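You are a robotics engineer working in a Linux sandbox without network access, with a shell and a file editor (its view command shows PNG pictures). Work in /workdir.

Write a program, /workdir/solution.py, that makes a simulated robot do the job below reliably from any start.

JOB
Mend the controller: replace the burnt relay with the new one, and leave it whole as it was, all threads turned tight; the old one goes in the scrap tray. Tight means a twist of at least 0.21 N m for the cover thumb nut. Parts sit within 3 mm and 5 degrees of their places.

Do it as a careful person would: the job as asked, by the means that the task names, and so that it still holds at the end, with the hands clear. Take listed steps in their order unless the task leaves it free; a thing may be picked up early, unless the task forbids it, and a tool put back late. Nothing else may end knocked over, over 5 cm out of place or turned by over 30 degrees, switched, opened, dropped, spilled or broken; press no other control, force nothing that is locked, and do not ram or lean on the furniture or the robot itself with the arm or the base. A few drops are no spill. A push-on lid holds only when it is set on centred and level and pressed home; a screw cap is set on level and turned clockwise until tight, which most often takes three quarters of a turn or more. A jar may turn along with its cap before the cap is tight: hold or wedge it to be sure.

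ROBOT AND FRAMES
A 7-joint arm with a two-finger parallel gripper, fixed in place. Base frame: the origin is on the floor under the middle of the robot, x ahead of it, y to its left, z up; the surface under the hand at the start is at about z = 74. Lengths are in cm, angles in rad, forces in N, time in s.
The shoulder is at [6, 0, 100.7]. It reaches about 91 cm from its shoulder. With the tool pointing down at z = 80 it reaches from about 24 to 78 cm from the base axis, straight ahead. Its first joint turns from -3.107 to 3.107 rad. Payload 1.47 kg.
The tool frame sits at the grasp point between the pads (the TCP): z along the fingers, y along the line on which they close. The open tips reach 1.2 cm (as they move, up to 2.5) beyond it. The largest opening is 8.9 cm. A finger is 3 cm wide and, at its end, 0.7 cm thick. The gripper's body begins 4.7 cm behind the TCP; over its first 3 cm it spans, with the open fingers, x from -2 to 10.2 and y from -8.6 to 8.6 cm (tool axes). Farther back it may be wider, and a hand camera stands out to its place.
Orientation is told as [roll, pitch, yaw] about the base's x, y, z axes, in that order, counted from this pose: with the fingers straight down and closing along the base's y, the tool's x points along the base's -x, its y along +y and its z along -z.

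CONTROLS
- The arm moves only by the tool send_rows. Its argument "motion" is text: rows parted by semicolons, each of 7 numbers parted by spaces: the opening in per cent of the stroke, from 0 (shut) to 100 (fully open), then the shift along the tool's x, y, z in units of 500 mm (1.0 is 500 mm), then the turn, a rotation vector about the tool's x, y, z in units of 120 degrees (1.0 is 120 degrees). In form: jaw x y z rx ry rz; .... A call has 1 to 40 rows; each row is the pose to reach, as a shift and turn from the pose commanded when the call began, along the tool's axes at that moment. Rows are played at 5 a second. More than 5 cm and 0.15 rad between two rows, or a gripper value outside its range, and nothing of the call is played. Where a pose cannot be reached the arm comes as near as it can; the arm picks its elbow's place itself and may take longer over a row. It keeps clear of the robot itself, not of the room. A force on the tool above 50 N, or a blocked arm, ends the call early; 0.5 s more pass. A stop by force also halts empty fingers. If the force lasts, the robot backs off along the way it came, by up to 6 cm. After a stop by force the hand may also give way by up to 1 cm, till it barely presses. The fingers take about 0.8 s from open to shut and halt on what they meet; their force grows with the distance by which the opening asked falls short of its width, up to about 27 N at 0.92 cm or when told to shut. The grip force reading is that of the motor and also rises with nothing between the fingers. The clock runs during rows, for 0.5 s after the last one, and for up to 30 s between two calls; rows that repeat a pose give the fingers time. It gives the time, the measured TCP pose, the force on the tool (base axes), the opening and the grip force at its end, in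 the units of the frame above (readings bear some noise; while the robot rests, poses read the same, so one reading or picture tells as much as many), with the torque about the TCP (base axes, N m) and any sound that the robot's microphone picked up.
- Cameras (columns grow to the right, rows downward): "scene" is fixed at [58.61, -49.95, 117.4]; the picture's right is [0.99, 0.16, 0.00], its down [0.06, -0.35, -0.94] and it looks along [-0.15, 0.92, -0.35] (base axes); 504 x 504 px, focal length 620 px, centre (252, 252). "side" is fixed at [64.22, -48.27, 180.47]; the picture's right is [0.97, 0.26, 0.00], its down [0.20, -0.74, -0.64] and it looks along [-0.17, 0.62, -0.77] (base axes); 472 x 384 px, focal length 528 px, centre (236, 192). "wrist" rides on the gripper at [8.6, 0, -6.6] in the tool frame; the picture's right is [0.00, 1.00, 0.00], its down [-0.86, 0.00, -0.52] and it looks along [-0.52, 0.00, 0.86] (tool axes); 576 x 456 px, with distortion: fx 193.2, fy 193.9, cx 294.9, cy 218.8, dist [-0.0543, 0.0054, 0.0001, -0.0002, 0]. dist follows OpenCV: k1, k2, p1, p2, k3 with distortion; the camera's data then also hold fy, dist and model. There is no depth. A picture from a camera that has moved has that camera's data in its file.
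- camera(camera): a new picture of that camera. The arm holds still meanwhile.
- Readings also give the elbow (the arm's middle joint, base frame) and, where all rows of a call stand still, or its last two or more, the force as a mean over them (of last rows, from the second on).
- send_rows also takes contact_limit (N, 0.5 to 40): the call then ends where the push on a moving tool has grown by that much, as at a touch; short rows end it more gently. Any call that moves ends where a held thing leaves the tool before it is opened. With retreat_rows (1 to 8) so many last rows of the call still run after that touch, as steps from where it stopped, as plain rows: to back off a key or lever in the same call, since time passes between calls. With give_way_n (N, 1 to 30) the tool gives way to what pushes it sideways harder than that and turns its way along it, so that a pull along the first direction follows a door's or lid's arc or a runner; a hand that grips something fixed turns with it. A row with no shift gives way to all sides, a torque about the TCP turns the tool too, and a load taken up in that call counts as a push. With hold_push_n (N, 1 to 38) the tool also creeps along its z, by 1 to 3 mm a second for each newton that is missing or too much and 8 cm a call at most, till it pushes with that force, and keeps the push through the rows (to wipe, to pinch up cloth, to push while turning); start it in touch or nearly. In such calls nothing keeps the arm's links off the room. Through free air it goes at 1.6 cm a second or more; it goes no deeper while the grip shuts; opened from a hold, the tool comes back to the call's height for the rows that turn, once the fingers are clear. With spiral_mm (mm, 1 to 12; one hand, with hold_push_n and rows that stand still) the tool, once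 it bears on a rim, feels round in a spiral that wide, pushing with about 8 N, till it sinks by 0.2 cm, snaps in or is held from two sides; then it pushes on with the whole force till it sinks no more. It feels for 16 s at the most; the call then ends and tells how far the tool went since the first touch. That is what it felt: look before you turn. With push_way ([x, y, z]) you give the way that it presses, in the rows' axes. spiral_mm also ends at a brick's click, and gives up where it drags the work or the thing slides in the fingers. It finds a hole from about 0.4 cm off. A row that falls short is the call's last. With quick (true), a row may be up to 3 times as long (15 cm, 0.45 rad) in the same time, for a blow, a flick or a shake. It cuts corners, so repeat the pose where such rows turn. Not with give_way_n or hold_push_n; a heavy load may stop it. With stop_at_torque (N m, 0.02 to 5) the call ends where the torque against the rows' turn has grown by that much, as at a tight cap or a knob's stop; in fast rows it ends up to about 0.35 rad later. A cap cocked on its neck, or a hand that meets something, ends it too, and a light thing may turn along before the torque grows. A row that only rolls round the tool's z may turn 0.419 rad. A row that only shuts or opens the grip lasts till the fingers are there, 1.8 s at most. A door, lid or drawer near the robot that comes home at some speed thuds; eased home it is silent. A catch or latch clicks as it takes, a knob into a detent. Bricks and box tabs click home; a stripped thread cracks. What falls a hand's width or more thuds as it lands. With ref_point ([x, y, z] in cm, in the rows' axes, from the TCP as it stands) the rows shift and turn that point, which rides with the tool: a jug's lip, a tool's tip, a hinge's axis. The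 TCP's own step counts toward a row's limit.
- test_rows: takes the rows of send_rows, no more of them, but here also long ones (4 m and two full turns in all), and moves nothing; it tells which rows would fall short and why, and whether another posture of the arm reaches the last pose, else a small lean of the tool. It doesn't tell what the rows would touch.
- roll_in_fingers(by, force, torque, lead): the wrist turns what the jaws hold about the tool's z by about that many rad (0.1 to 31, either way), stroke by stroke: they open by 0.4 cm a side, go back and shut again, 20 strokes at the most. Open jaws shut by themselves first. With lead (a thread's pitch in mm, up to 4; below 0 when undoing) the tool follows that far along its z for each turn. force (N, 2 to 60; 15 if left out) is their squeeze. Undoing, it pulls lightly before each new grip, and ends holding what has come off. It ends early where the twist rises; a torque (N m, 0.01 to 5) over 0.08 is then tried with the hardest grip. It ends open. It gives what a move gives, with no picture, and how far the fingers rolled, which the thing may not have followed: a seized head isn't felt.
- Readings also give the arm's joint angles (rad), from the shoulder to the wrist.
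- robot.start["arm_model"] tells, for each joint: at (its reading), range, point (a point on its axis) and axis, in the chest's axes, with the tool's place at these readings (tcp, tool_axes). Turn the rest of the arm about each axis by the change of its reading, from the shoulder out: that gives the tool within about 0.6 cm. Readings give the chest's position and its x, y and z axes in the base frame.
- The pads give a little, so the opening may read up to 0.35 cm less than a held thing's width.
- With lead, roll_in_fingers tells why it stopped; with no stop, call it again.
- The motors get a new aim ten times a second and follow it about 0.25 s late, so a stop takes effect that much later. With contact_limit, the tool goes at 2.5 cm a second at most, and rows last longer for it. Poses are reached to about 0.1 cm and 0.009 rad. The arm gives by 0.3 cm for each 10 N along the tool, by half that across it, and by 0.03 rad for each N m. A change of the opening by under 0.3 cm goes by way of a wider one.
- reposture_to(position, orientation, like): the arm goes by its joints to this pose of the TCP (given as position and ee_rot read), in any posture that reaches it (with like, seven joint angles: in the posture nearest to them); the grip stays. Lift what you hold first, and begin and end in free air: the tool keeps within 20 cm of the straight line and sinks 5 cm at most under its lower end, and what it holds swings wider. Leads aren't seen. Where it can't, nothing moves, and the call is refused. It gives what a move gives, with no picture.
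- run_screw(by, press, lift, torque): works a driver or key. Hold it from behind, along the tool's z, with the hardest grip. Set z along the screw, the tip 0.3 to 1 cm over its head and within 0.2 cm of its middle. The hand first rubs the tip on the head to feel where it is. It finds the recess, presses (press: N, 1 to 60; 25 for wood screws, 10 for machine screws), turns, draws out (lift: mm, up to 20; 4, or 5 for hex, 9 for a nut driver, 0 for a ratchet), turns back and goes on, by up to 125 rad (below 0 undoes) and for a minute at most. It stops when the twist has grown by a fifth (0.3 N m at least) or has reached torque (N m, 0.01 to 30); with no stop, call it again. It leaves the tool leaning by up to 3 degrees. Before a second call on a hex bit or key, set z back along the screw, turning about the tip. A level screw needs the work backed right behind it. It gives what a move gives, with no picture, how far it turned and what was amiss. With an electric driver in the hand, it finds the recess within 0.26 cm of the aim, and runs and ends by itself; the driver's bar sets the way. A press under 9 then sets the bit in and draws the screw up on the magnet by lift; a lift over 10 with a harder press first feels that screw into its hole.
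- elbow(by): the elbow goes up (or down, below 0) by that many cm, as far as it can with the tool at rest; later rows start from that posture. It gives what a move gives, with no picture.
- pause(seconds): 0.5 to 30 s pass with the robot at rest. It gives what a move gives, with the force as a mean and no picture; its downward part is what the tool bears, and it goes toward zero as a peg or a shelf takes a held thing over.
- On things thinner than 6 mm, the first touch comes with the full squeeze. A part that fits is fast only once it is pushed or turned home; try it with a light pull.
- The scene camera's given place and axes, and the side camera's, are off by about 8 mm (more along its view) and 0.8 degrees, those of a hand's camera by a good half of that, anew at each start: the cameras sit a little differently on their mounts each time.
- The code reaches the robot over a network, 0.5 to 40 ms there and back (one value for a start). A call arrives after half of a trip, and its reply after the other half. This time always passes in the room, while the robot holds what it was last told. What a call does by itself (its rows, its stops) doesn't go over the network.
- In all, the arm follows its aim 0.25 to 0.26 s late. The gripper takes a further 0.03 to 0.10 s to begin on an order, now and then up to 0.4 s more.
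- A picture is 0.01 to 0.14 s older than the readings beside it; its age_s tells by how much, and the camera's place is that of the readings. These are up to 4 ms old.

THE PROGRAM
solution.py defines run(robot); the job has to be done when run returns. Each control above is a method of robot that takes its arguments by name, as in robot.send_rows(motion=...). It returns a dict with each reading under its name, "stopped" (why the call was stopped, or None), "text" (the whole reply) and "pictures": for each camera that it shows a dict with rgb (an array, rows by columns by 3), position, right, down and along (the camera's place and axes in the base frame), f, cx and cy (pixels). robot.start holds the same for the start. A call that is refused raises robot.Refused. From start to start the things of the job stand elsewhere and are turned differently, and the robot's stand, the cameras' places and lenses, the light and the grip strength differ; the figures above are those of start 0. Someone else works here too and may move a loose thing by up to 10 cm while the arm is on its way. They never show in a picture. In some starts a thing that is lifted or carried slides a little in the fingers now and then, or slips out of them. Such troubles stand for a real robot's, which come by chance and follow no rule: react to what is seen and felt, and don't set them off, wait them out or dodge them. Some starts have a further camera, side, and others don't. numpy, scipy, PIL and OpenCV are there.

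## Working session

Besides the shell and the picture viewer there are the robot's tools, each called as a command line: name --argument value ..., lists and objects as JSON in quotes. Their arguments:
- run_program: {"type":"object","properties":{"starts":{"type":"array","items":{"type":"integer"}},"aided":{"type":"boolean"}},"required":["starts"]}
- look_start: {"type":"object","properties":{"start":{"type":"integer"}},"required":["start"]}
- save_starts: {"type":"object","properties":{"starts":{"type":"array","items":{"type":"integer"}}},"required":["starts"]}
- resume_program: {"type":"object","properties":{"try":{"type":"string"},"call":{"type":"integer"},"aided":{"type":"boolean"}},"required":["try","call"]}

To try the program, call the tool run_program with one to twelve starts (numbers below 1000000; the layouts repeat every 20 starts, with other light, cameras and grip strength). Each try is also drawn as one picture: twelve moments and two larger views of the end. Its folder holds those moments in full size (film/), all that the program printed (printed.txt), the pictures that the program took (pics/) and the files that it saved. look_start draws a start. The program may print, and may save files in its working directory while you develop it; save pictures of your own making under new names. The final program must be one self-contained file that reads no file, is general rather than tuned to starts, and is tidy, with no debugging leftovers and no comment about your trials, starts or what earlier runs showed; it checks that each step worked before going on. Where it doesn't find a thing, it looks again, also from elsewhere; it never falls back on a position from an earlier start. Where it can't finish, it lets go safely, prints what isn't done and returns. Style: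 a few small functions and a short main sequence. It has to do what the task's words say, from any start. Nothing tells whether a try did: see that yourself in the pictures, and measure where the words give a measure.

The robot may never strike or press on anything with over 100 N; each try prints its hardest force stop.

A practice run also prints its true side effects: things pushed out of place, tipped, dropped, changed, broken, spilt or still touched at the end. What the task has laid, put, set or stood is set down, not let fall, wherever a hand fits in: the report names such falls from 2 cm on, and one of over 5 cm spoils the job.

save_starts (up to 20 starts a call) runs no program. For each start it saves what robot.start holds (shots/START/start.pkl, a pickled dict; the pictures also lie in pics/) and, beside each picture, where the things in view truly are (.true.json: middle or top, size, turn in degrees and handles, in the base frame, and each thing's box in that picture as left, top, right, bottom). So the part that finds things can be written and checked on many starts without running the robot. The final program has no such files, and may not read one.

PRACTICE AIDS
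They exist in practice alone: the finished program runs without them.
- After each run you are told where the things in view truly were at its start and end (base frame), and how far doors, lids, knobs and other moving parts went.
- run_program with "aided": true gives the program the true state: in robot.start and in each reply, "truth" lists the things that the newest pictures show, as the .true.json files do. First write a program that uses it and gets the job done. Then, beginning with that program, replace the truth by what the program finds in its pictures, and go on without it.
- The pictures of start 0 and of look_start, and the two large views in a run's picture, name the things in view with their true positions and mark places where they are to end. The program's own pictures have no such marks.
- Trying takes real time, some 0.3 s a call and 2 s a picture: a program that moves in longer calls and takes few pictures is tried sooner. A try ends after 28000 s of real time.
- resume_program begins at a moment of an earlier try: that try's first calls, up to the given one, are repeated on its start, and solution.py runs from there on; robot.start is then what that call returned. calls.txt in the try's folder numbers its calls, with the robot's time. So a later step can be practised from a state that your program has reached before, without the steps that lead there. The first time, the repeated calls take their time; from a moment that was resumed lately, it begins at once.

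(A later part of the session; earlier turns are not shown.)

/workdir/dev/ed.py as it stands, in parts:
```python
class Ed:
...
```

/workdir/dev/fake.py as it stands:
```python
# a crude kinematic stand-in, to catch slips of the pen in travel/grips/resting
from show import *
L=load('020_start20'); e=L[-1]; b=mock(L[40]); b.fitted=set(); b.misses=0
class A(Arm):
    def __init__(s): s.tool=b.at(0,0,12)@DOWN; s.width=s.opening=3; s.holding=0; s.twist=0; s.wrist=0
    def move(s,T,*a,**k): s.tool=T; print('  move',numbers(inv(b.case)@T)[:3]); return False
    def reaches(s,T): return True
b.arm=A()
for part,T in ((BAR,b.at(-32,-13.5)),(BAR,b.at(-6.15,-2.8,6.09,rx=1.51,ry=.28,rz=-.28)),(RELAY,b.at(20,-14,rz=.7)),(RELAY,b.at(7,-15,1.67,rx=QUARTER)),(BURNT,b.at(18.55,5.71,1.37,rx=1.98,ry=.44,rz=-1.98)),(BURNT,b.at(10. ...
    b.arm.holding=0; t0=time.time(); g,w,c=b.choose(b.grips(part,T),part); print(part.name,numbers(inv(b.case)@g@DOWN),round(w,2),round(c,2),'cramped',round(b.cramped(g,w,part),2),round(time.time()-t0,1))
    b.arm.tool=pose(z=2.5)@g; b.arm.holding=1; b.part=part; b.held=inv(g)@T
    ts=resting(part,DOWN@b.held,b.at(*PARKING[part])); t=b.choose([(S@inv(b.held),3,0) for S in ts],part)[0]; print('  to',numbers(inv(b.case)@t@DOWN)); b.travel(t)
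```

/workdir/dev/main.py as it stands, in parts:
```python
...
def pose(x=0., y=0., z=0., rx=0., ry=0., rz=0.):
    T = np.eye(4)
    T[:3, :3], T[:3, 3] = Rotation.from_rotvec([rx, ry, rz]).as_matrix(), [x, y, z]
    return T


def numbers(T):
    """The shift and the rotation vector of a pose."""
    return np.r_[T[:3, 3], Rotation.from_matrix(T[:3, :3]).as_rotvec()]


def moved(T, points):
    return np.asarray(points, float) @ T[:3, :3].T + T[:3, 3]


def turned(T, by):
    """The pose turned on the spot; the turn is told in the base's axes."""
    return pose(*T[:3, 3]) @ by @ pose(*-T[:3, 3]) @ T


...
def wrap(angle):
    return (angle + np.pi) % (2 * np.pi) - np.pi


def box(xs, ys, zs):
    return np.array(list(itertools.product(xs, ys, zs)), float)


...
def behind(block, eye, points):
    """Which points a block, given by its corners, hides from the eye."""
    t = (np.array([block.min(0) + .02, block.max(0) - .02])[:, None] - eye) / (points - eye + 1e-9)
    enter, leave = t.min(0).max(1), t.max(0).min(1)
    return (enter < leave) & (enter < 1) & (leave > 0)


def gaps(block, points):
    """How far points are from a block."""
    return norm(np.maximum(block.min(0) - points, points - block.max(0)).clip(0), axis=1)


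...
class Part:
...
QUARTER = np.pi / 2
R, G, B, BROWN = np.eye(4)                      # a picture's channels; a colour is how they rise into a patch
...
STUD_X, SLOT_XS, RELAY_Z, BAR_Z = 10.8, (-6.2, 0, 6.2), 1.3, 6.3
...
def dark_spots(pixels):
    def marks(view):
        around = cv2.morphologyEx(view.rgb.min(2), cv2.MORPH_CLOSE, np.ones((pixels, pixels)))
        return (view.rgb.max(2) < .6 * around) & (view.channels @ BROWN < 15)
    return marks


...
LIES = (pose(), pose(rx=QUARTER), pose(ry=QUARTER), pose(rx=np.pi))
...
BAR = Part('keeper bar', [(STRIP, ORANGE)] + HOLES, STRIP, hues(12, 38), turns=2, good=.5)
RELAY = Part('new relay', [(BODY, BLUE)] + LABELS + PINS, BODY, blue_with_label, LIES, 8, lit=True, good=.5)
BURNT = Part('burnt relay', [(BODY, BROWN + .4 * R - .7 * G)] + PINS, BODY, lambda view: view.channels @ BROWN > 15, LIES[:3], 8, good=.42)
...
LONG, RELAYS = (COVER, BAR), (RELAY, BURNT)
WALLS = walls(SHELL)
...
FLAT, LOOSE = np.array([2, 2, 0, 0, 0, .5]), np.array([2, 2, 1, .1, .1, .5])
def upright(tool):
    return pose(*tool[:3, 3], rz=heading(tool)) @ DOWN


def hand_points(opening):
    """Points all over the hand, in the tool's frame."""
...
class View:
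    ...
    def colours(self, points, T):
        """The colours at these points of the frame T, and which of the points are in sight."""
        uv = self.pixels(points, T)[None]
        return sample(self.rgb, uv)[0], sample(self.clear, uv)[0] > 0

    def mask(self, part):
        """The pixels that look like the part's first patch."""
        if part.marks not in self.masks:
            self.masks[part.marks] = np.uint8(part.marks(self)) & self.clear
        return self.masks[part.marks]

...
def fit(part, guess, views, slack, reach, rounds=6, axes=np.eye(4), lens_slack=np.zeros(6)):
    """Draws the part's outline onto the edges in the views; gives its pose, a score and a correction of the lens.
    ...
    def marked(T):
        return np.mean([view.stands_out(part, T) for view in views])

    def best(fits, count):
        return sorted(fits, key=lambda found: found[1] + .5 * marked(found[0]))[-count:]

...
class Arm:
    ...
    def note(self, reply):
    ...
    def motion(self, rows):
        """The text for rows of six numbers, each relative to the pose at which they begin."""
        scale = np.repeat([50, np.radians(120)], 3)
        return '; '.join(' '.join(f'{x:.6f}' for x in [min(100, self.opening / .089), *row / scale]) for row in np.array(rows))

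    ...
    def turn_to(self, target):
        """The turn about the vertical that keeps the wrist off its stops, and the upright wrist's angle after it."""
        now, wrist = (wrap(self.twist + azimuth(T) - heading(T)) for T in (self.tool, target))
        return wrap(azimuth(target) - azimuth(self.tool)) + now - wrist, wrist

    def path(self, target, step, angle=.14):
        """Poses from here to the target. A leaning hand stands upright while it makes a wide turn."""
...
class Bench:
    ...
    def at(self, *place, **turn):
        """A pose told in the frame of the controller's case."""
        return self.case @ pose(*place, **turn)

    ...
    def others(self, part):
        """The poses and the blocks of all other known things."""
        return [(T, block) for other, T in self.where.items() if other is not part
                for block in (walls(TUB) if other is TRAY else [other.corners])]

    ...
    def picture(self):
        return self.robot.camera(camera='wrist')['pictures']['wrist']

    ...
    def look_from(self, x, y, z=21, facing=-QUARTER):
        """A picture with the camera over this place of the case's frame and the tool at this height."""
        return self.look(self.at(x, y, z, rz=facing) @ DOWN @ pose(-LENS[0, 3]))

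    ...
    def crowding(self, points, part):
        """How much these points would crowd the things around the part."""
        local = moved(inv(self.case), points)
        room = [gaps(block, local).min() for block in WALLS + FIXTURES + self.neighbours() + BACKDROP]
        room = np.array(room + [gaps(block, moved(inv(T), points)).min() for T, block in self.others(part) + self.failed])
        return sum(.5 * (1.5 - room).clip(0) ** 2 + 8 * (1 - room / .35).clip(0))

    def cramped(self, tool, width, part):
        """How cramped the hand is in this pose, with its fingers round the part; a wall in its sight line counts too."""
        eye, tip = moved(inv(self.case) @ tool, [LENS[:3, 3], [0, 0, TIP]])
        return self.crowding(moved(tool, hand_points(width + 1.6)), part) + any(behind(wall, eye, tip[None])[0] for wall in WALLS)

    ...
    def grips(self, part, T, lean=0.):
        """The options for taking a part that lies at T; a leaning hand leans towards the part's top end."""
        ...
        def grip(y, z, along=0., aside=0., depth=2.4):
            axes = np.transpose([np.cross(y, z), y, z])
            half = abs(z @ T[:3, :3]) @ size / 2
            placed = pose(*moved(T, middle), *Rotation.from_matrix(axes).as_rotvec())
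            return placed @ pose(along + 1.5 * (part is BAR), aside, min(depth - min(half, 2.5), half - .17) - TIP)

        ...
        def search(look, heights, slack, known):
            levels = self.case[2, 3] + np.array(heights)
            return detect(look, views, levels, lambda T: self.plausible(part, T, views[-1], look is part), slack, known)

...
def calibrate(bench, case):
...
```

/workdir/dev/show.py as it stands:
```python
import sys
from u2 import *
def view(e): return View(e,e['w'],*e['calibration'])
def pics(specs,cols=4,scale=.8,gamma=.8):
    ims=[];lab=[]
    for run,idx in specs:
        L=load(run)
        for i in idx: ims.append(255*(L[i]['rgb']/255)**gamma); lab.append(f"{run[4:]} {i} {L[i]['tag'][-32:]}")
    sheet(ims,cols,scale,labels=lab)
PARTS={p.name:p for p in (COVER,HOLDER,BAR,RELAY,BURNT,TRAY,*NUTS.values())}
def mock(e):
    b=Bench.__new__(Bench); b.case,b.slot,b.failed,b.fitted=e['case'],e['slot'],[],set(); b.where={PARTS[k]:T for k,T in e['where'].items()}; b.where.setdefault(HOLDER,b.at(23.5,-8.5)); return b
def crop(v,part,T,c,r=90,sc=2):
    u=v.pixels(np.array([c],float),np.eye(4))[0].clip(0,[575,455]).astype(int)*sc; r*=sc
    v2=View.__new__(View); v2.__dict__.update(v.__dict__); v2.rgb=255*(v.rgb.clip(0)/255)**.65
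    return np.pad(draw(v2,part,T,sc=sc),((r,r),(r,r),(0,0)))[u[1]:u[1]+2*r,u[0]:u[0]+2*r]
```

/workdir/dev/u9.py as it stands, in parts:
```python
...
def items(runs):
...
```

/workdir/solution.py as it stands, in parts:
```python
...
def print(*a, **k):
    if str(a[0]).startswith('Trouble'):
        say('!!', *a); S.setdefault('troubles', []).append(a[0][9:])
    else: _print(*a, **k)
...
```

```bash
cd /workdir/dev; sed -n 800,1200p main.py
```

```text
        self.grasp(part, lean)
        self.lift(part)

    def has_slid(self):
        """Looks how the part sits in the fingers, and tells whether that has changed."""
        part, tool, view = self.part, self.arm.tool, self.look()
        long, look, before = part in LONG, part if part.turns else DIM_NUT, tool @ self.held
        clear = long or part is RELAY           # of the dark parts only a slide along the fingers can be seen
        slack = np.array([1, .1, 1, .005, .2, .02] if clear else [.01, .1, 1, .005, .005, .005])
        slides = box((0, -2.5, 2.5, -5, 5) if long else [0], (0, .7, 1.4), (0, -.25, .25) if clear else [0])
        kept, score = refine(look, before, [view], slack * [.03, .3, .03, 1, .02, 1], .15, tool)
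        fits = [refine(look, tool @ pose(x, 0, z, ry=turn) @ self.held, [view], slack, 1.5 if long else .6, tool) for x, z, turn in slides]
        slid, better = max(fits, key=lambda found: found[1])
        self.scores = score, better
        if better > max(score + .15, look.good):
            kept = slid
        elif clear and score < .33:
            raise Retry(f'the {part.name} has swung round in the fingers')
        if long or part.apart(kept, before) > .25:
            self.held = inv(tool) @ kept
        return part.apart(kept, before) > .25

    def carry(self, targets):
        """Brings the held part over the handiest of these poses, and gives that pose."""
        for _ in range(3):
            target = self.choose([(T @ inv(self.held), self.arm.width, 0) for T in targets], self.part)[0] @ self.held
            self.travel(target @ inv(self.held))
            if not self.has_slid():
                break
        return target

    def lower(self, target, beyond=.8):
        """Lowers the held part onto the target till it touches; gives how far above the target it then is."""
        arm, goal = self.arm, target @ inv(self.held)
        if not arm.move(pose(z=2.8) @ goal, .6, contact_limit=4):
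            arm.settle(pose(z=2.8) @ goal, 10 * (self.part in LONG))
            arm.rise(goal[2, 3] - beyond - arm.tool[2, 3], .25, contact_limit=3.5)
        return (arm.tool - goal)[2, 3]

    def release(self, target):
        self.where[self.part] = target
        self.let_go()
        self.part = None

    def put(self, targets):
        """Sets the held part down by touch, in the handiest of these poses."""
        for _ in range(3):
            target = self.carry(targets)
            if self.lower(target, 2) < 2:
                return self.release(target)
            self.arm.rise(3, .5)
        raise Retry(f'the {self.part.name} does not go down')

    def seat(self, targets, push):
        """Lowers the held part into its seat, and feels for the way in if it is held up."""
        arm = self.arm
        for _ in range(4):
            target = self.carry(targets)
            if self.lower(target) < .3:
                return self.release(target)
            self.has_slid()
            *aside, height = (arm.tool @ self.held - target)[:3, 3]
            if norm(aside) < .5 and height < 2.3:
                arm.play(np.zeros((3, 6)), hold_push_n=push, spiral_mm=4)
                if norm((arm.tool @ self.held - target)[:3, 3]) < .5 or 'snap' in arm.text:
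                    return self.release(target)
            if arm.rise(3, .5, contact_limit=12):       # it has jammed: pulling on would drag the case along
                self.release(arm.tool @ self.held)
                break
        raise Retry(f'the {self.part.name} does not go into its seat')

    def let_go(self):
        """Opens the fingers and lifts them clear."""
        self.arm.fingers(self.arm.opening or self.arm.width + 1.4)
        self.arm.rise(3, .6)
        self.travel(self.arm.tool)

    def confirm(self, part, target):
        """Whether the part is seen at the target; if it is not at once, it is searched for."""
        seen, score = refine(part, target, [self.look()], FLAT, .4)
        if score < part.good or part.apart(seen, target) > .3:
            seen = self.find(part)
        self.where[part] = seen
        return part.apart(seen, target) < .45

    def free_place(self, part):
        """A bare piece of table in reach, as near as there is one to the part's parking place or else its mirror image."""
        size = np.ptp(part.corners, axis=0) / 2 + (1 if part in LONG else 2.5)
        patch = box(*(np.linspace(-s, s, int(2 * s) + 1) for s in size[:2]), [0])
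        for side, shift in itertools.product((1, -1), sorted(box(range(-16, 17), range(-8, 9), [0]), key=norm)):
            place = self.at(*(shift[:2] + PARKING[part]) * [side, 1])
            room = min(gaps(block, moved(inv(T) @ place, patch)).min() for T, block in self.others(part))
            if room > 1 and 27 < norm(place[:2, 3]) < 73 and gaps(patch, moved(inv(place), self.clutter)).min() > .5:
                return place
        raise Retry(f'there is no room for the {part.name}')

    def lay_aside(self):
        """Sets the held part down on the table."""
        self.put(resting(self.part, DOWN @ self.held, self.free_place(self.part)))


# ---------------------------------------------------------------- the steps of the job

def find_controller(bench):
    """Finds the controller with the fixed cameras, else with the hand's, and calibrates that one on it."""
    arm, cameras = bench.arm, bench.robot.start['pictures']
    arm.rise(max(0, TABLE + 31 - arm.tool[2, 3]))

    def views():
        yield from (View(bench.robot.camera(camera=name)['pictures'][name]) for name in cameras if name != 'wrist')
        for azimuth in (.8, .2, -.4, 1.4, -1):
            arm.move(pose(rz=azimuth) @ pose(48, 0, TABLE + 33, rz=np.pi) @ DOWN)
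            yield bench.look()

    def in_reach(T):
        return 25 < norm(T[:2, 3]) < 85 and abs(T[2, 3] - TABLE) < 4

    for view in views():
        rough = detect(ROUGHLY, [view], [TABLE], in_reach, LOOSE)[0]
        if rough is not None:
            arm.move(pose(*rough[:2, 3], TABLE, rz=heading(rough)) @ pose(0, -8, 31, rz=-QUARTER) @ DOWN)
            near = detect(ROUGHLY, [bench.look()], [TABLE], in_reach, LOOSE)[0]
            if near is not None:
                return calibrate(bench, pose(*near[:2, 3], TABLE, rz=heading(near)))
    raise Retry('the controller is not to be seen')


def calibrate(bench, case):
    bench.case, pictures, mount = case, [], np.eye(4)
    for x, y, z, facing, lean in ((-8, -7, 20, -1, 0), (8, -7, 20, -1, 0), (5, 0, 17, 0, -.25), (4, -4, 24, 0, .2), (2, 0, 16, -2, .45)):
        bench.travel(bench.at(x, y, z, rz=facing * QUARTER) @ DOWN @ pose(ry=lean))
        pictures.append(bench.picture())
    for part, reach in ((replace(CONTROLLER, patches=CONTROLLER.patches[:2]), 2), (CONTROLLER, .2)):
        views = [View(picture, bench.arm.width, mount) for picture in pictures]
        case, score, correction = fit(part, case, views, np.array([1, 1, 1, 0, 0, .05]), reach, lens_slack=np.repeat([.5, .01], 3))
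        mount = mount @ correction
    if score < CONTROLLER.good:
        raise Retry('the pictures of the controller disagree')
    colours, seen = views[3].colours(box(np.arange(-22, 22, .5), np.arange(-16, -11, .5), [0]), case)
    bench.case, bench.calibration = case, (mount, np.median(colours[seen], 0))
    bench.where = {COVER: bench.at(z=RIM), BAR: bench.at(z=BAR_Z)}
    bench.where.update({nut: bench.at(side * STUD_X, 0, LID) for side, nut in NUTS.items()})
    bench.fitted = set(bench.where)


def survey(bench):
    """Maps the bare table, and notes where the new relay and the scrap tray are."""
    views = [bench.look_from(x, y, 24) for x, y in LOOKOUTS[:3]]
    grid = np.mgrid[-55:56, -28:14, 0:1].transpose(1, 2, 3, 0)[:, :, 0]
    bare = np.zeros(grid.shape[:2], np.uint8)
    for view in views:
        colours, seen = view.colours(grid.reshape(-1, 3), bench.case)
        grey = (np.ptp(colours, axis=1) < .3 * colours.max(1) + 8) & (colours.max(1) < 1.6 * np.median(colours[seen]))
        bare |= (grey & seen).reshape(bare.shape)
    bench.clutter = moved(bench.case, grid[cv2.morphologyEx(bare, cv2.MORPH_CLOSE, np.ones((2, 2))) == 0])
    for part, view in itertools.product((TRAY, RELAY, HOLDER), views[::-1]):
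        T = None if part in bench.where else bench.spot(part, [view])
        if T is not None:
            bench.where[part] = T


def unscrew(bench, nut):
    """Turns a nut, stroke by stroke, till it comes off its stud."""
    arm = bench.arm
    bench.grasp(nut)
    arm.regrip(STROKE)
    arm.roll(STROKE - .2, PITCH, rate=.1)
    for stroke in range(16):
        arm.roll(-STROKE, PITCH)
        if stroke >= 5 and arm.comes_off():
            return bench.lift(nut)
        arm.regrip(STROKE)
    raise Retry(f'the {nut.name} does not come off')


def take_off(bench, part):
    """Takes a part off the controller and lays it on the table."""
    if part in bench.fitted and not part.turns:
        unscrew(bench, part)
    else:
        bench.take(part)
    bench.lay_aside()
    bench.confirm(part, bench.where[part])
    if moved(inv(bench.case) @ bench.where[part], part.corners)[:, 2].max() > np.ptp(part.corners[:, 2]) + 1:
        raise Retry(f'the {part.name} does not lie on the table')


def scrap(bench):
    """Pulls the relay that is not blue, and sets it down in the scrap tray."""
    if bench.slot is None:
        view = bench.measure_case()[0]
        tops = [view.colours(box([x - .8, x, x + .8], [-1, 0, 1], [RELAY_Z + 5]), bench.case)[0].mean(0) for x in SLOT_XS]
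        bench.slot = SLOT_XS[np.argmin([(top[2] - top[0]) / top.sum() for top in tops])]
        bench.where[BURNT] = bench.at(bench.slot, 0, RELAY_Z)
        bench.fitted.add(BURNT)
    tray = bench.find(TRAY)
    if bench.misses > 3 and bench.floor(BURNT, bench.find(BURNT)) == TRAY_FLOOR:
        return                                  # it has fallen in, and lies where the fingers get no hold of it
    bench.take(BURNT)
    for _ in range(4):
        targets = resting(BURNT, DOWN @ bench.held, tray @ pose(z=TRAY_FLOOR))
        bench.carry(targets)
        seen, score = refine(TRAY, tray, [bench.look()], FLAT, 1.5)
        if score > .7 * TRAY.good and TRAY.apart(seen, tray) < 1.5:
            break
        tray = bench.find(TRAY)
    bench.put(targets)
    bench.confirm(BURNT, bench.where[BURNT])
    bench.find(TRAY)
    if bench.floor(BURNT, bench.where[BURNT]) != TRAY_FLOOR:
        raise Retry('the burnt relay is not in the tray')


def stand_up(bench):
    """Gives the held relay a quarter turn towards standing on its pins, where a leaning hand has room."""
    place = bench.free_place(RELAY)
    options = [(*grip, T) for T in resting(RELAY, DOWN @ bench.held, place) for grip in bench.grips(RELAY, T, LEAN)]
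    bench.put([bench.choose(options, RELAY)[3]])
    bench.take(RELAY, LEAN)
    bench.put(resting(RELAY, DOWN @ pose(ry=LEAN - QUARTER) @ bench.held, place))


def take_squarely(bench, part):
    """Takes a part; till it stands upright in the middle of the fingers, it is set down and taken again."""
    for _ in range(6):
        bench.take(part)
        up, aside = -bench.held[2, :3], moved(bench.held, part.hold[0])[0] + 1.5 * (part is BAR)
        if up[2] > .99 and abs(aside) < (1 if part.turns else .3):
            return
        if part is RELAY and up[2] < .5 and abs(up).max() > .95:
            stand_up(bench)
        else:
            bench.lay_aside()
    raise Retry(f'the {part.name} does not sit well in the fingers')


def plug_in(bench):
    """Plugs the new relay into the empty socket and presses it home with the fingertips."""
    arm = bench.arm
    bench.measure_case()
    take_squarely(bench, RELAY)
    bench.seat([bench.at(bench.slot, 0, RELAY_Z, rz=turn) for turn in (0, np.pi)], 20)
    arm.fingers(1)
    home = pose(*bench.at(bench.slot, 0, RELAY_Z + 5 + TIP)[:3, 3], rz=heading(arm.tool)) @ DOWN
    arm.move(pose(z=2) @ home)
    arm.rise(-3, .2, contact_limit=14)
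    height = arm.tool[2, 3] - home[2, 3]
    arm.rise(5)
    if abs(height) > .4:
        raise Retry('the new relay is not home')
    bench.fitted.add(RELAY)


def put_back(bench, part, height):
    """Puts the bar or the cover back over the studs."""
    bench.measure_case()
    take_squarely(bench, part)
    bench.seat([bench.at(z=height)], 8)
    if not bench.confirm(part, bench.where[part]):
        raise Retry(f'the {part.name} does not sit in its place')
    bench.fitted.add(part)


def start_nut(bench, side):
    """Sets a nut on its stud and turns it till the thread holds it."""
    arm, nut = bench.arm, NUTS[side]
    bench.measure_case()
    stud, score = refine(STUD, bench.at(side * STUD_X, 0, STUD_TOP), [bench.look_from(side * STUD_X, 0, 14)], FLAT, .3)
    if score < STUD.good:
        stud = bench.at(side * STUD_X, 0, STUD_TOP)
    take_squarely(bench, nut)
    held = bench.held
    for tries in range(4):
        bench.carry(resting(nut, DOWN @ held, stud))
        if nut.apart(held, bench.held) > .25:
            raise Retry(f'the {nut.name} has slid in the fingers')
        arm.roll(-STROKE)
        bench.lower(pose(*stud[:3, 3], rz=heading(arm.tool)) @ DOWN @ pose(*-bench.held[:3, 3]) @ bench.held)
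        if tries:
            arm.play(np.zeros((3, 6)), hold_push_n=4, spiral_mm=3)
        arm.rise(-.1)
        arm.roll(STROKE, PITCH, stop_at_torque=.12)
        if not arm.comes_off():
            bench.where[nut], bench.part = pose(*stud[:2, 3], (arm.tool @ bench.held)[2, 3]), None
            return bench.fitted.add(nut)
    raise Retry(f'the {nut.name} does not take the thread')


def screw_on(bench, side):
    """Screws a nut down onto the cover and turns it tight."""
    arm, nut = bench.arm, NUTS[side]
    if nut in bench.fitted:
        bench.grasp(nut)
    else:
        start_nut(bench, side)
    for _ in range(14):
        arm.regrip(-STROKE)
        if arm.roll(STROKE, PITCH, stop_at_torque=.12):
            break
    tight, seated = arm.tighten(), bench.at(side * STUD_X, 0, LID)
    bench.let_go()
    bench.fitted.discard(nut)
    down = bench.confirm(nut, seated)
    if norm((bench.where[nut] - seated)[:2, 3]) < .8:
        bench.fitted.add(nut)
    if not (tight and down):
        raise Retry(f'the {nut.name} is not tight on the cover')


def recover(bench):
    """Sets down whatever is still held, on the spot if it will not go to its parking place, and brings the hand up."""
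    arm = bench.arm
    for set_down in (bench.lay_aside, bench.lay_aside, lambda: arm.rise(-25, .5, contact_limit=4)):
        if arm.holding:
            tried(bench, set_down)
    if bench.part:                              # it will be sought under the hand first
        T = arm.tool @ bench.held
        bench.where[bench.part], bench.part = pose(z=bench.case[2, 3] - moved(T, bench.part.corners)[:, 2].min()) @ T, None
    bench.let_go()
    arm.rise(max(0, bench.case[2, 3] + 21 - arm.tool[2, 3]))


def tried(bench, action):
    """Runs an action, and tells whether it went without trouble."""
    try:
        action()
        return True
    except (Retry, bench.robot.Refused, ValueError, cv2.error) as trouble:
        print(f'Trouble: {trouble}')
        return False


def attempt(bench, step, *args):
    """Runs a step till it works, 14 times at the most."""
    bench.failed, bench.misses = [], 0
    for _ in range(14):
        tried(bench, bench.unwind)
        if tried(bench, lambda: step(bench, *args)):
            return True
        tried(bench, lambda: recover(bench))
    return False


STEPS = [('find the controller', find_controller),
         ('look over the table', survey),
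         ('take off the right nut', take_off, NUTS[1]),
         ('take off the left nut', take_off, NUTS[-1]),
         ('take off the cover', take_off, COVER),
         ('take out the keeper bar', take_off, BAR),
         ('put the burnt relay in the scrap tray', scrap),
         ('plug in the new relay', plug_in),
         ('put the keeper bar back', put_back, BAR, BAR_Z),
         ('put the cover back', put_back, COVER, RIM),
         ('screw on the right nut', screw_on, 1),
         ('screw on the left nut', screw_on, -1)]


def run(robot):
    bench = Bench(robot)
    for k, (_, *step) in enumerate(STEPS):
        if not attempt(bench, *step):
            print('Not done:', '; '.join(name for name, *_ in STEPS[k:]))
            return
    bench.arm.rise(10)
    print('The controller is mended.')
```

```bash
cd /workdir/dev; cat ed.py; awk 'length>120 {print FNR": "$0}' main.py; grep -n "turned(" main.py; grep -n "scores" main.py wrap.py; cat mk.sh
```

```text
class Ed:
    def __init__(s,f='/workdir/dev/main.py'): s.f=f; s.s=open(f).read()
    def __call__(s,a,b):
        assert s.s.count(a)==1,(s.s.count(a),a)
        s.s=s.s.replace(a,b); open(s.f,'w').write(s.s)
132:     return lambda view: cv2.morphologyEx(np.uint8((view.hue > low) & (view.hue < high)), cv2.MORPH_OPEN, np.ones((2, 2)))
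170: BURNT = Part('burnt relay', [(BODY, BROWN + .4 * R - .7 * G)] + PINS, BODY, lambda view: view.channels @ BROWN > 15, LIES[:3], 8, good=.42)
174: NUT = Part('nut', [BORE, (disc(1.32, 1.4), PALE)], box([-1.4, 1.4], [-1.4, 1.4], [0, 1.4]), dark_spots(17), turns=0, good=.42)
184: PARKING = {NUTS[1]: (-3, -14), NUTS[-1]: (-11, -14), COVER: (-30, 0), BAR: (-32, -13.5), RELAY: (7, -15), BURNT: (7, -15)}
205:     body, camera = box(np.linspace(-2.6, 2.6, 5), np.linspace(-5.2, 5.2, 9), [-4.4]), box([6.6, 8.5, 10.4], [-1.5, 0, 1.5], [-6.6, -10])
221:         self.focal, self.centre = np.array([picture['f'], picture.get('fy', picture['f'])]), np.array([picture['cx'], picture['cy']])
228:         brown *= cv2.dilate(self.rgb[..., 0], np.ones((5, 5))) < 2.2 * grey.mean()      # bare wood is much paler than the table
237:         finger = np.r_[box([-1.6, 1.6], [half + .25, half + 1], [tip]), box([-1.6, 1.6], [half + .25, half + 1.6], [tip - 4])]
286:         return (inside.sum() > (.4 if part.span > 10 else .55) * cv2.contourArea(hull)) * (cv2.mean(mask, inside)[0] - cv2.mean(mask, around)[0])
369:     size, borders = np.ptp(mark, axis=0).max(), cv2.findContours(view.mask(part), cv2.RETR_LIST, cv2.CHAIN_APPROX_NONE)[0]
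391:     found = best(((T, score - part.good) for T, score in fits if score > part.good and marked(T) > .3 and allowed(T)), 1)
430:         return '; '.join(' '.join(f'{x:.6f}' for x in [min(100, self.opening / .089), *row / scale]) for row in np.array(rows))
451:         stops = [np.r_[T[:3, 3], heading(self.tool) + by, numbers(inv(upright(T)) @ T)[3:]] for T, by in ((self.tool, 0), (target, turn))]
454:         legs = [np.linspace(a, b, int(max(norm((b - a)[:3]) / step, norm((b - a)[3:], 1) / angle)) + 2)[1:] for a, b in zip(stops, stops[1:])]
475:         return abs(self.turn_to(target)[1]) < 3.05 and 'every row is in reach' in self.robot.test_rows(motion=self.motion(rows))['text']
573:         swept = np.concatenate([moved(inv(self.case) @ pose(z=self.case[2, 3] - T[2, 3]) @ T, points) for T in arm.path(target, 2)])
591:             self.arm.note(self.robot.reposture_to(position=[x, y, z], orientation=[0, 0, wrap(like[0] + np.pi)], like=like))
597:         room = np.array(room + [gaps(block, moved(inv(T), points)).min() for T, block in self.others(part) + self.failed])
601:         """How cramped the hand is in this pose, with its fingers round the part; a wall in its sight line counts too."""
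603:         return self.crowding(moved(tool, hand_points(width + 1.6)), part) + any(behind(wall, eye, tip[None])[0] for wall in WALLS)
606:         """Of options (tool pose, width, cost), the one that leaves the hand the most room; in reach, if that is needed."""
611:             return self.cramped(tool, width, part) + extra + 2 * abs(outwards - .15) + .03 * (turn + wrist) + max(0, wrist - 2.6)
636:         across = [T[:3, 1]] if part in LONG else [*T[:3, :3].T] + [*self.case[:3, :2].T] * (not lean)   # or along a wall
650:                 yield grip(y, z / norm(z), *shift), shares @ size, oddness + 1.2 * sum(shift != shifts[0]) + 3 * abs(shift[0]) / size.max()
665:         if any(gaps(other.solid, [moved(inv(S) @ self.case, middle)])[0] < 1 for other, S in self.where.items() if other in rivals):
687:             askew, better = search(replace(part, rests=rests, turns=min(part.turns, 2)), np.arange(0, 8, 1.5), LOOSE, known)
697:             return [self.look_from(max(x - 4, -12) - 6 * (part in LONG), .6 * y, 13, 0), self.look_from(.9 * x, min(y + 5, 7), 13)]
726:         sightings = (self.spot(part, [self.look_from(x, y, 21, facing)], known) for facing in (-QUARTER, 0) for x, y in lookouts)
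769:         square = tilt(held[:3, abs(held[1, :3]).argmax()], [0, 1, 0]) * bool(part.turns)   # as the fingers have turned it
781:             cost = min(self.cramped(tool, width, part) + extra for tool, width, extra in self.grips(part, pose(*2.5 * way) @ T))
811:         fits = [refine(look, tool @ pose(x, 0, z, ry=turn) @ self.held, [view], slack, 1.5 if long else .6, tool) for x, z, turn in slides]
886:         """A bare piece of table in reach, as near as there is one to the part's parking place or else its mirror image."""
929:     for x, y, z, facing, lean in ((-8, -7, 20, -1, 0), (8, -7, 20, -1, 0), (5, 0, 17, 0, -.25), (4, -4, 24, 0, .2), (2, 0, 16, -2, .45)):
934:         case, score, correction = fit(part, case, views, np.array([1, 1, 1, 0, 0, .05]), reach, lens_slack=np.repeat([.5, .01], 3))
991:         tops = [view.colours(box([x - .8, x, x + .8], [-1, 0, 1], [RELAY_Z + 5]), bench.case)[0].mean(0) for x in SLOT_XS]
1117:         bench.where[bench.part], bench.part = pose(z=bench.case[2, 3] - moved(T, bench.part.corners)[:, 2].min()) @ T, None
37:def turned(T, by):
main.py:813:        self.scores = score, better
wrap.py:121:hook(Bench, 'has_slid', lambda b, r: f"{r} {np.array(b.scores)} {b.part.name} held {numbers(inv(DOWN) @ b.held)} {versus(b.part, b.arm.tool @ b.held)}")
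#!/bin/bash
# usage: mk.sh CAP 'DROPS dict'
cd /workdir/dev; (cat main.py wrap.py; echo "CAP = ${1:-900}"; echo "DROPS = ${2:-dict()}") > ../solution.py; python -c "import ast;ast.parse(open('../solution.py').read())"
```

```bash
cd /workdir/dev; cat > tidy.py <<'EOF'
from ed import Ed
sub = Ed()
sub('''def turned(T, by):
    """The pose turned on the spot; the turn is told in the base's axes."""
    return pose(*T[:3, 3]) @ by @ pose(*-T[:3, 3]) @ T


''', '')
sub("        self.scores = score, better\n", "")
sub('''    return lambda view: cv2.morphologyEx(np.uint8((view.hue > low) & (view.hue < high)), cv2.MORPH_OPEN, np.ones((2, 2)))
''', '''    def marks(view):
        return cv2.morphologyEx(np.uint8((view.hue > low) & (view.hue < high)), cv2.MORPH_OPEN, np.ones((2, 2)))
    return marks
''')
sub('''def cover_patches(bottom, top):''', '''def scorched(view):
    return view.channels @ BROWN > 15


def cover_patches(bottom, top):''')
sub("BODY, lambda view: view.channels @ BROWN > 15, LIES[:3], 8, good=.42)", "BODY, scorched, LIES[:3], 8, good=.42)")
sub('''BLOCK = box([-3, 3], [-3, 3], [0, 2.2])
''', '''BLOCK, KNOB = box([-3, 3], [-3, 3], [0, 2.2]), box([-1.4, 1.4], [-1.4, 1.4], [0, 1.4])
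''')
sub("PALE)], box([-1.4, 1.4], [-1.4, 1.4], [0, 1.4]), dark_spots(17)", "PALE)], KNOB, dark_spots(17)")
sub('''COVER: (-30, 0), BAR: (-32, -13.5), RELAY: (7, -15), BURNT: (7, -15)}''', '''COVER: (-30, 0), BAR: (-32, -13.5),
           RELAY: (7, -15), BURNT: (7, -15)}''')
sub('''    body, camera = box(np.linspace(-2.6, 2.6, 5), np.linspace(-5.2, 5.2, 9), [-4.4]), box([6.6, 8.5, 10.4], [-1.5, 0, 1.5], [-6.6, -10])
    return np.concatenate(fingers + [body, camera, box([-6, -3, 0, 4], [-5, -2.5, 0, 2.5, 5], [-8.5, -12, -16, -22])])
''', '''    body = box(np.linspace(-2.6, 2.6, 5), np.linspace(-5.2, 5.2, 9), [-4.4])
    camera = box([6.6, 8.5, 10.4], [-1.5, 0, 1.5], [-6.6, -10])
    wrist = box([-6, -3, 0, 4], [-5, -2.5, 0, 2.5, 5], [-8.5, -12, -16, -22])
    return np.concatenate(fingers + [body, camera, wrist])
''')
sub('''        self.focal, self.centre = np.array([picture['f'], picture.get('fy', picture['f'])]), np.array([picture['cx'], picture['cy']])
''', '''        self.focal = np.array([picture['f'], picture.get('fy', picture['f'])])
        self.centre = np.array([picture['cx'], picture['cy']])
''')
sub("< 2.2 * grey.mean()      # bare wood is much paler than the table", "< 2.2 * grey.mean()      # bare wood is much paler")
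sub('''        finger = np.r_[box([-1.6, 1.6], [half + .25, half + 1], [tip]), box([-1.6, 1.6], [half + .25, half + 1.6], [tip - 4])]
''', '''        finger = np.r_[box([-1.6, 1.6], [half + .25, half + 1], [tip]),
                       box([-1.6, 1.6], [half + .25, half + 1.6], [tip - 4])]
''')
sub('''        return (inside.sum() > (.4 if part.span > 10 else .55) * cv2.contourArea(hull)) * (cv2.mean(mask, inside)[0] - cv2.mean(mask, around)[0])
''', '''        in_sight = inside.sum() > (.4 if part.span > 10 else .55) * cv2.contourArea(hull)
        return in_sight * (cv2.mean(mask, inside)[0] - cv2.mean(mask, around)[0])
''')
sub('''    size, borders = np.ptp(mark, axis=0).max(), cv2.findContours(view.mask(part), cv2.RETR_LIST, cv2.CHAIN_APPROX_NONE)[0]
''', '''    size = np.ptp(mark, axis=0).max()
    borders = cv2.findContours(view.mask(part), cv2.RETR_LIST, cv2.CHAIN_APPROX_NONE)[0]
''')
sub('''    found = best(((T, score - part.good) for T, score in fits if score > part.good and marked(T) > .3 and allowed(T)), 1)
    return found[0] if found else (None, -1)
''', '''    found = [(T, score - part.good) for T, score in fits if score > part.good and marked(T) > .3 and allowed(T)]
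    return best(found, 1)[0] if found else (None, -1)
''')
sub('''        scale = np.repeat([50, np.radians(120)], 3)
        return '; '.join(' '.join(f'{x:.6f}' for x in [min(100, self.opening / .089), *row / scale]) for row in np.array(rows))
''', '''        jaw, scale = min(100, self.opening / .089), np.repeat([50, np.radians(120)], 3)
        return '; '.join(' '.join(f'{x:.6f}' for x in [jaw, *row / scale]) for row in np.array(rows))
''')
sub('''numbers(inv(upright(T)) @ T)[3:]] for T, by in ((self.tool, 0), (target, turn))]''', '''numbers(inv(upright(T)) @ T)[3:]]
                 for T, by in ((self.tool, 0), (target, turn))]''')
sub('''/ angle)) + 2)[1:] for a, b in zip(stops, stops[1:])]''', '''/ angle)) + 2)[1:]
                for a, b in zip(stops, stops[1:])]''')
sub('''        return abs(self.turn_to(target)[1]) < 3.05 and 'every row is in reach' in self.robot.test_rows(motion=self.motion(rows))['text']
''', '''        return (abs(self.turn_to(target)[1]) < 3.05
                and 'every row is in reach' in self.robot.test_rows(motion=self.motion(rows))['text'])
''')
sub('''@ T, points) for T in arm.path(target, 2)])''', '''@ T, points)
                                for T in arm.path(target, 2)])''')
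sub('''            self.arm.note(self.robot.reposture_to(position=[x, y, z], orientation=[0, 0, wrap(like[0] + np.pi)], like=like))
''', '''            outwards = [0, 0, wrap(like[0] + np.pi)]
            self.arm.note(self.robot.reposture_to(position=[x, y, z], orientation=outwards, like=like))
''')
sub('''        room = np.array(room + [gaps(block, moved(inv(T), points)).min() for T, block in self.others(part) + self.failed])
''', '''        room = np.r_[room, [gaps(block, moved(inv(T), points)).min() for T, block in self.others(part) + self.failed]]
''')
sub('''"""How cramped the hand is in this pose, with its fingers round the part; a wall in its sight line counts too."""''',
    '''"""How cramped the hand is with its fingers round the part; a wall in its line of sight counts too."""''')
sub('''        return self.crowding(moved(tool, hand_points(width + 1.6)), part) + any(behind(wall, eye, tip[None])[0] for wall in WALLS)
''', '''        blind = any(behind(wall, eye, tip[None])[0] for wall in WALLS)
        return self.crowding(moved(tool, hand_points(width + 1.6)), part) + blind
''')
sub('''"""Of options (tool pose, width, cost), the one that leaves the hand the most room; in reach, if that is needed."""''',
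    '''"""Of options (tool pose, width, cost), the one with the most room for the hand; in reach, if needed."""''')
sub('''            return self.cramped(tool, width, part) + extra + 2 * abs(outwards - .15) + .03 * (turn + wrist) + max(0, wrist - 2.6)
''', '''            strain = 2 * abs(outwards - .15) + .03 * (turn + wrist) + max(0, wrist - 2.6)
            return self.cramped(tool, width, part) + extra + strain
''')
sub('''        across = [T[:3, 1]] if part in LONG else [*T[:3, :3].T] + [*self.case[:3, :2].T] * (not lean)   # or along a wall
''', '''        along_walls = [] if lean else [*self.case[:3, :2].T]
        across = [T[:3, 1]] if part in LONG else [*T[:3, :3].T] + along_walls
''')
sub('''                yield grip(y, z / norm(z), *shift), shares @ size, oddness + 1.2 * sum(shift != shifts[0]) + 3 * abs(shift[0]) / size.max()
''', '''                off_centre = 1.2 * sum(shift != shifts[0]) + 3 * abs(shift[0]) / size.max()
                yield grip(y, z / norm(z), *shift), shares @ size, oddness + off_centre
''')
sub('''        if any(gaps(other.solid, [moved(inv(S) @ self.case, middle)])[0] < 1 for other, S in self.where.items() if other in rivals):
''', '''        if any(gaps(other.solid, [moved(inv(S) @ self.case, middle)])[0] < 1
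               for other, S in self.where.items() if other in rivals):
''')
sub('''            askew, better = search(replace(part, rests=rests, turns=min(part.turns, 2)), np.arange(0, 8, 1.5), LOOSE, known)
''', '''            tumbled = replace(part, rests=rests, turns=min(part.turns, 2))
            askew, better = search(tumbled, np.arange(0, 8, 1.5), LOOSE, known)
''')
sub('''.6 * y, 13, 0), self.look_from(.9 * x''', '''.6 * y, 13, 0),
                    self.look_from(.9 * x''')
sub('''facing)], known) for facing in (-QUARTER, 0) for x, y in lookouts)''', '''facing)], known)
                     for facing in (-QUARTER, 0) for x, y in lookouts)''')
sub("* bool(part.turns)   # as the fingers have turned it", "* bool(part.turns)   # the fingers square it up")
sub('''            cost = min(self.cramped(tool, width, part) + extra for tool, width, extra in self.grips(part, pose(*2.5 * way) @ T))
''', '''            grips = self.grips(part, pose(*2.5 * way) @ T)
            cost = min(self.cramped(tool, width, part) + extra for tool, width, extra in grips)
''')
sub('''1.5 if long else .6, tool) for x, z, turn in slides]''', '''1.5 if long else .6, tool)
                for x, z, turn in slides]''')
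sub('''"""A bare piece of table in reach, as near as there is one to the part's parking place or else its mirror image."""''',
    '''"""The bare piece of table in reach that is nearest to the part's parking place, or to its mirror image."""''')
sub('''    for x, y, z, facing, lean in ((-8, -7, 20, -1, 0), (8, -7, 20, -1, 0), (5, 0, 17, 0, -.25), (4, -4, 24, 0, .2), (2, 0, 16, -2, .45)):
''', '''    stands = (-8, -7, 20, -1, 0), (8, -7, 20, -1, 0), (5, 0, 17, 0, -.25), (4, -4, 24, 0, .2), (2, 0, 16, -2, .45)
    slack, lens_slack = np.array([1, 1, 1, 0, 0, .05]), np.repeat([.5, .01], 3)
    for x, y, z, facing, lean in stands:
''')
sub("fit(part, case, views, np.array([1, 1, 1, 0, 0, .05]), reach, lens_slack=np.repeat([.5, .01], 3))", "fit(part, case, views, slack, reach, lens_slack=lens_slack)")
sub('''def calibrate(bench, case):
''', '''def calibrate(bench, case):
    """Measures the controller from five sides, and with it how the hand's camera sits and shows colours."""
''')
sub('''        tops = [view.colours(box([x - .8, x, x + .8], [-1, 0, 1], [RELAY_Z + 5]), bench.case)[0].mean(0) for x in SLOT_XS]
''', '''        spots = box([-.8, 0, .8], [-1, 0, 1], [RELAY_Z + 5])
        tops = [view.colours(spots, bench.at(x))[0].mean(0) for x in SLOT_XS]
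''')
sub('''        bench.where[bench.part], bench.part = pose(z=bench.case[2, 3] - moved(T, bench.part.corners)[:, 2].min()) @ T, None
''', '''        bench.where[bench.part] = pose(z=bench.case[2, 3] - moved(T, bench.part.corners)[:, 2].min()) @ T
        bench.part = None
''')
EOF
python tidy.py; awk 'length>120 {print FNR": "$0}' main.py; python -c "import ast;ast.parse(open('main.py').read())"; wc -l main.py; export OMP_NUM_THREADS=1; timeout 500 python fake.py 2>&1 | tail -15; diff main_v7.py main.py | wc -l
```

```text
1191 main.py
  to [  7.294 -15.293   2.811   0.      0.001   1.919]
  move [16.298  4.659 13.613]
  move [  7.294 -15.293  13.613]
burnt relay [11.457  2.331  5.74   0.    -0.     1.831] 2.74 3.79 cramped 7.79 0.4
  to [  7.45  -16.64    5.04    0.     -0.      1.571]
  move [11.457  2.331 15.84 ]
  move [  7.45 -16.64  15.84]
cover [-30.      0.      2.94   -0.      0.      3.142] 1.6 0.0 cramped 0.0 0.1
  to [-30.      0.      2.94    0.     -0.     -3.142]
  move [-30.     0.     6.84]
  move [-30.     0.     6.84]
right thumb nut [ -3.    -14.      2.64    0.     -0.      1.571] 2.8 0 cramped 0.0 0.1
  to [ -3.    -14.      2.64    0.     -0.      1.571]
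  move [ -3.   -14.     6.54]
  move [ -3.   -14.     6.54]
197
```

```bash
cd /workdir/dev; export OMP_NUM_THREADS=1; cat > lint.py <<'EOF'
import ast, builtins, symtable, sys, re
src=open(sys.argv[1]).read()
top=symtable.symtable(src,'m','exec')
defined={s.get_name() for s in top.get_symbols() if s.is_assigned() or s.is_imported() or s.is_namespace()}
used=set()
def walk(t):
    for s in t.get_symbols():
        if s.is_referenced() and (s.is_global() or t is top):
            used.add(s.get_name())
            if s.get_name() not in defined and not hasattr(builtins,s.get_name()): print('undefined',s.get_name(),t.get_name())
        if t.get_type()=='function' and s.is_local() and not s.is_referenced() and s.get_name() not in('_','self','.0'):
            def inner(t): return any(any(x.get_name()==s.get_name() and x.is_free() for x in c.get_symbols()) or inner(c) for c in t.get_children())
            if not inner(t): print('unused local',s.get_name(),t.get_name())
    for c in t.get_children(): walk(c)
walk(top)
print('unused globals',defined-used)
for n in ast.walk(ast.parse(src)):
    if isinstance(n,ast.ClassDef):
        for f in n.body:
            if isinstance(f,ast.FunctionDef) and not re.search(r'\.'+f.name+r'\b',src) and f.name!='__init__': print('unused method',f.name)
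EOF
python lint.py main.py; grep -n "truth\|open(\|pickle\|imwrite\|time\." main.py; cp main.py main_v8.py; cp main.py ../solution.py
```

```text
unused local radius disc
unused local z disc
unused local thickness walls
unused local x walls
unused local y walls
unused local z walls
unused local T marked
unused local place resting
unused local step path
unused local angle path
unused local pitch roll
unused local part others
unused local local crowding
unused local before measure_case
unused local top drag
unused local cost drag
unused local view scrap
unused local spots scrap
unused globals {'NUT', 'run'}
```

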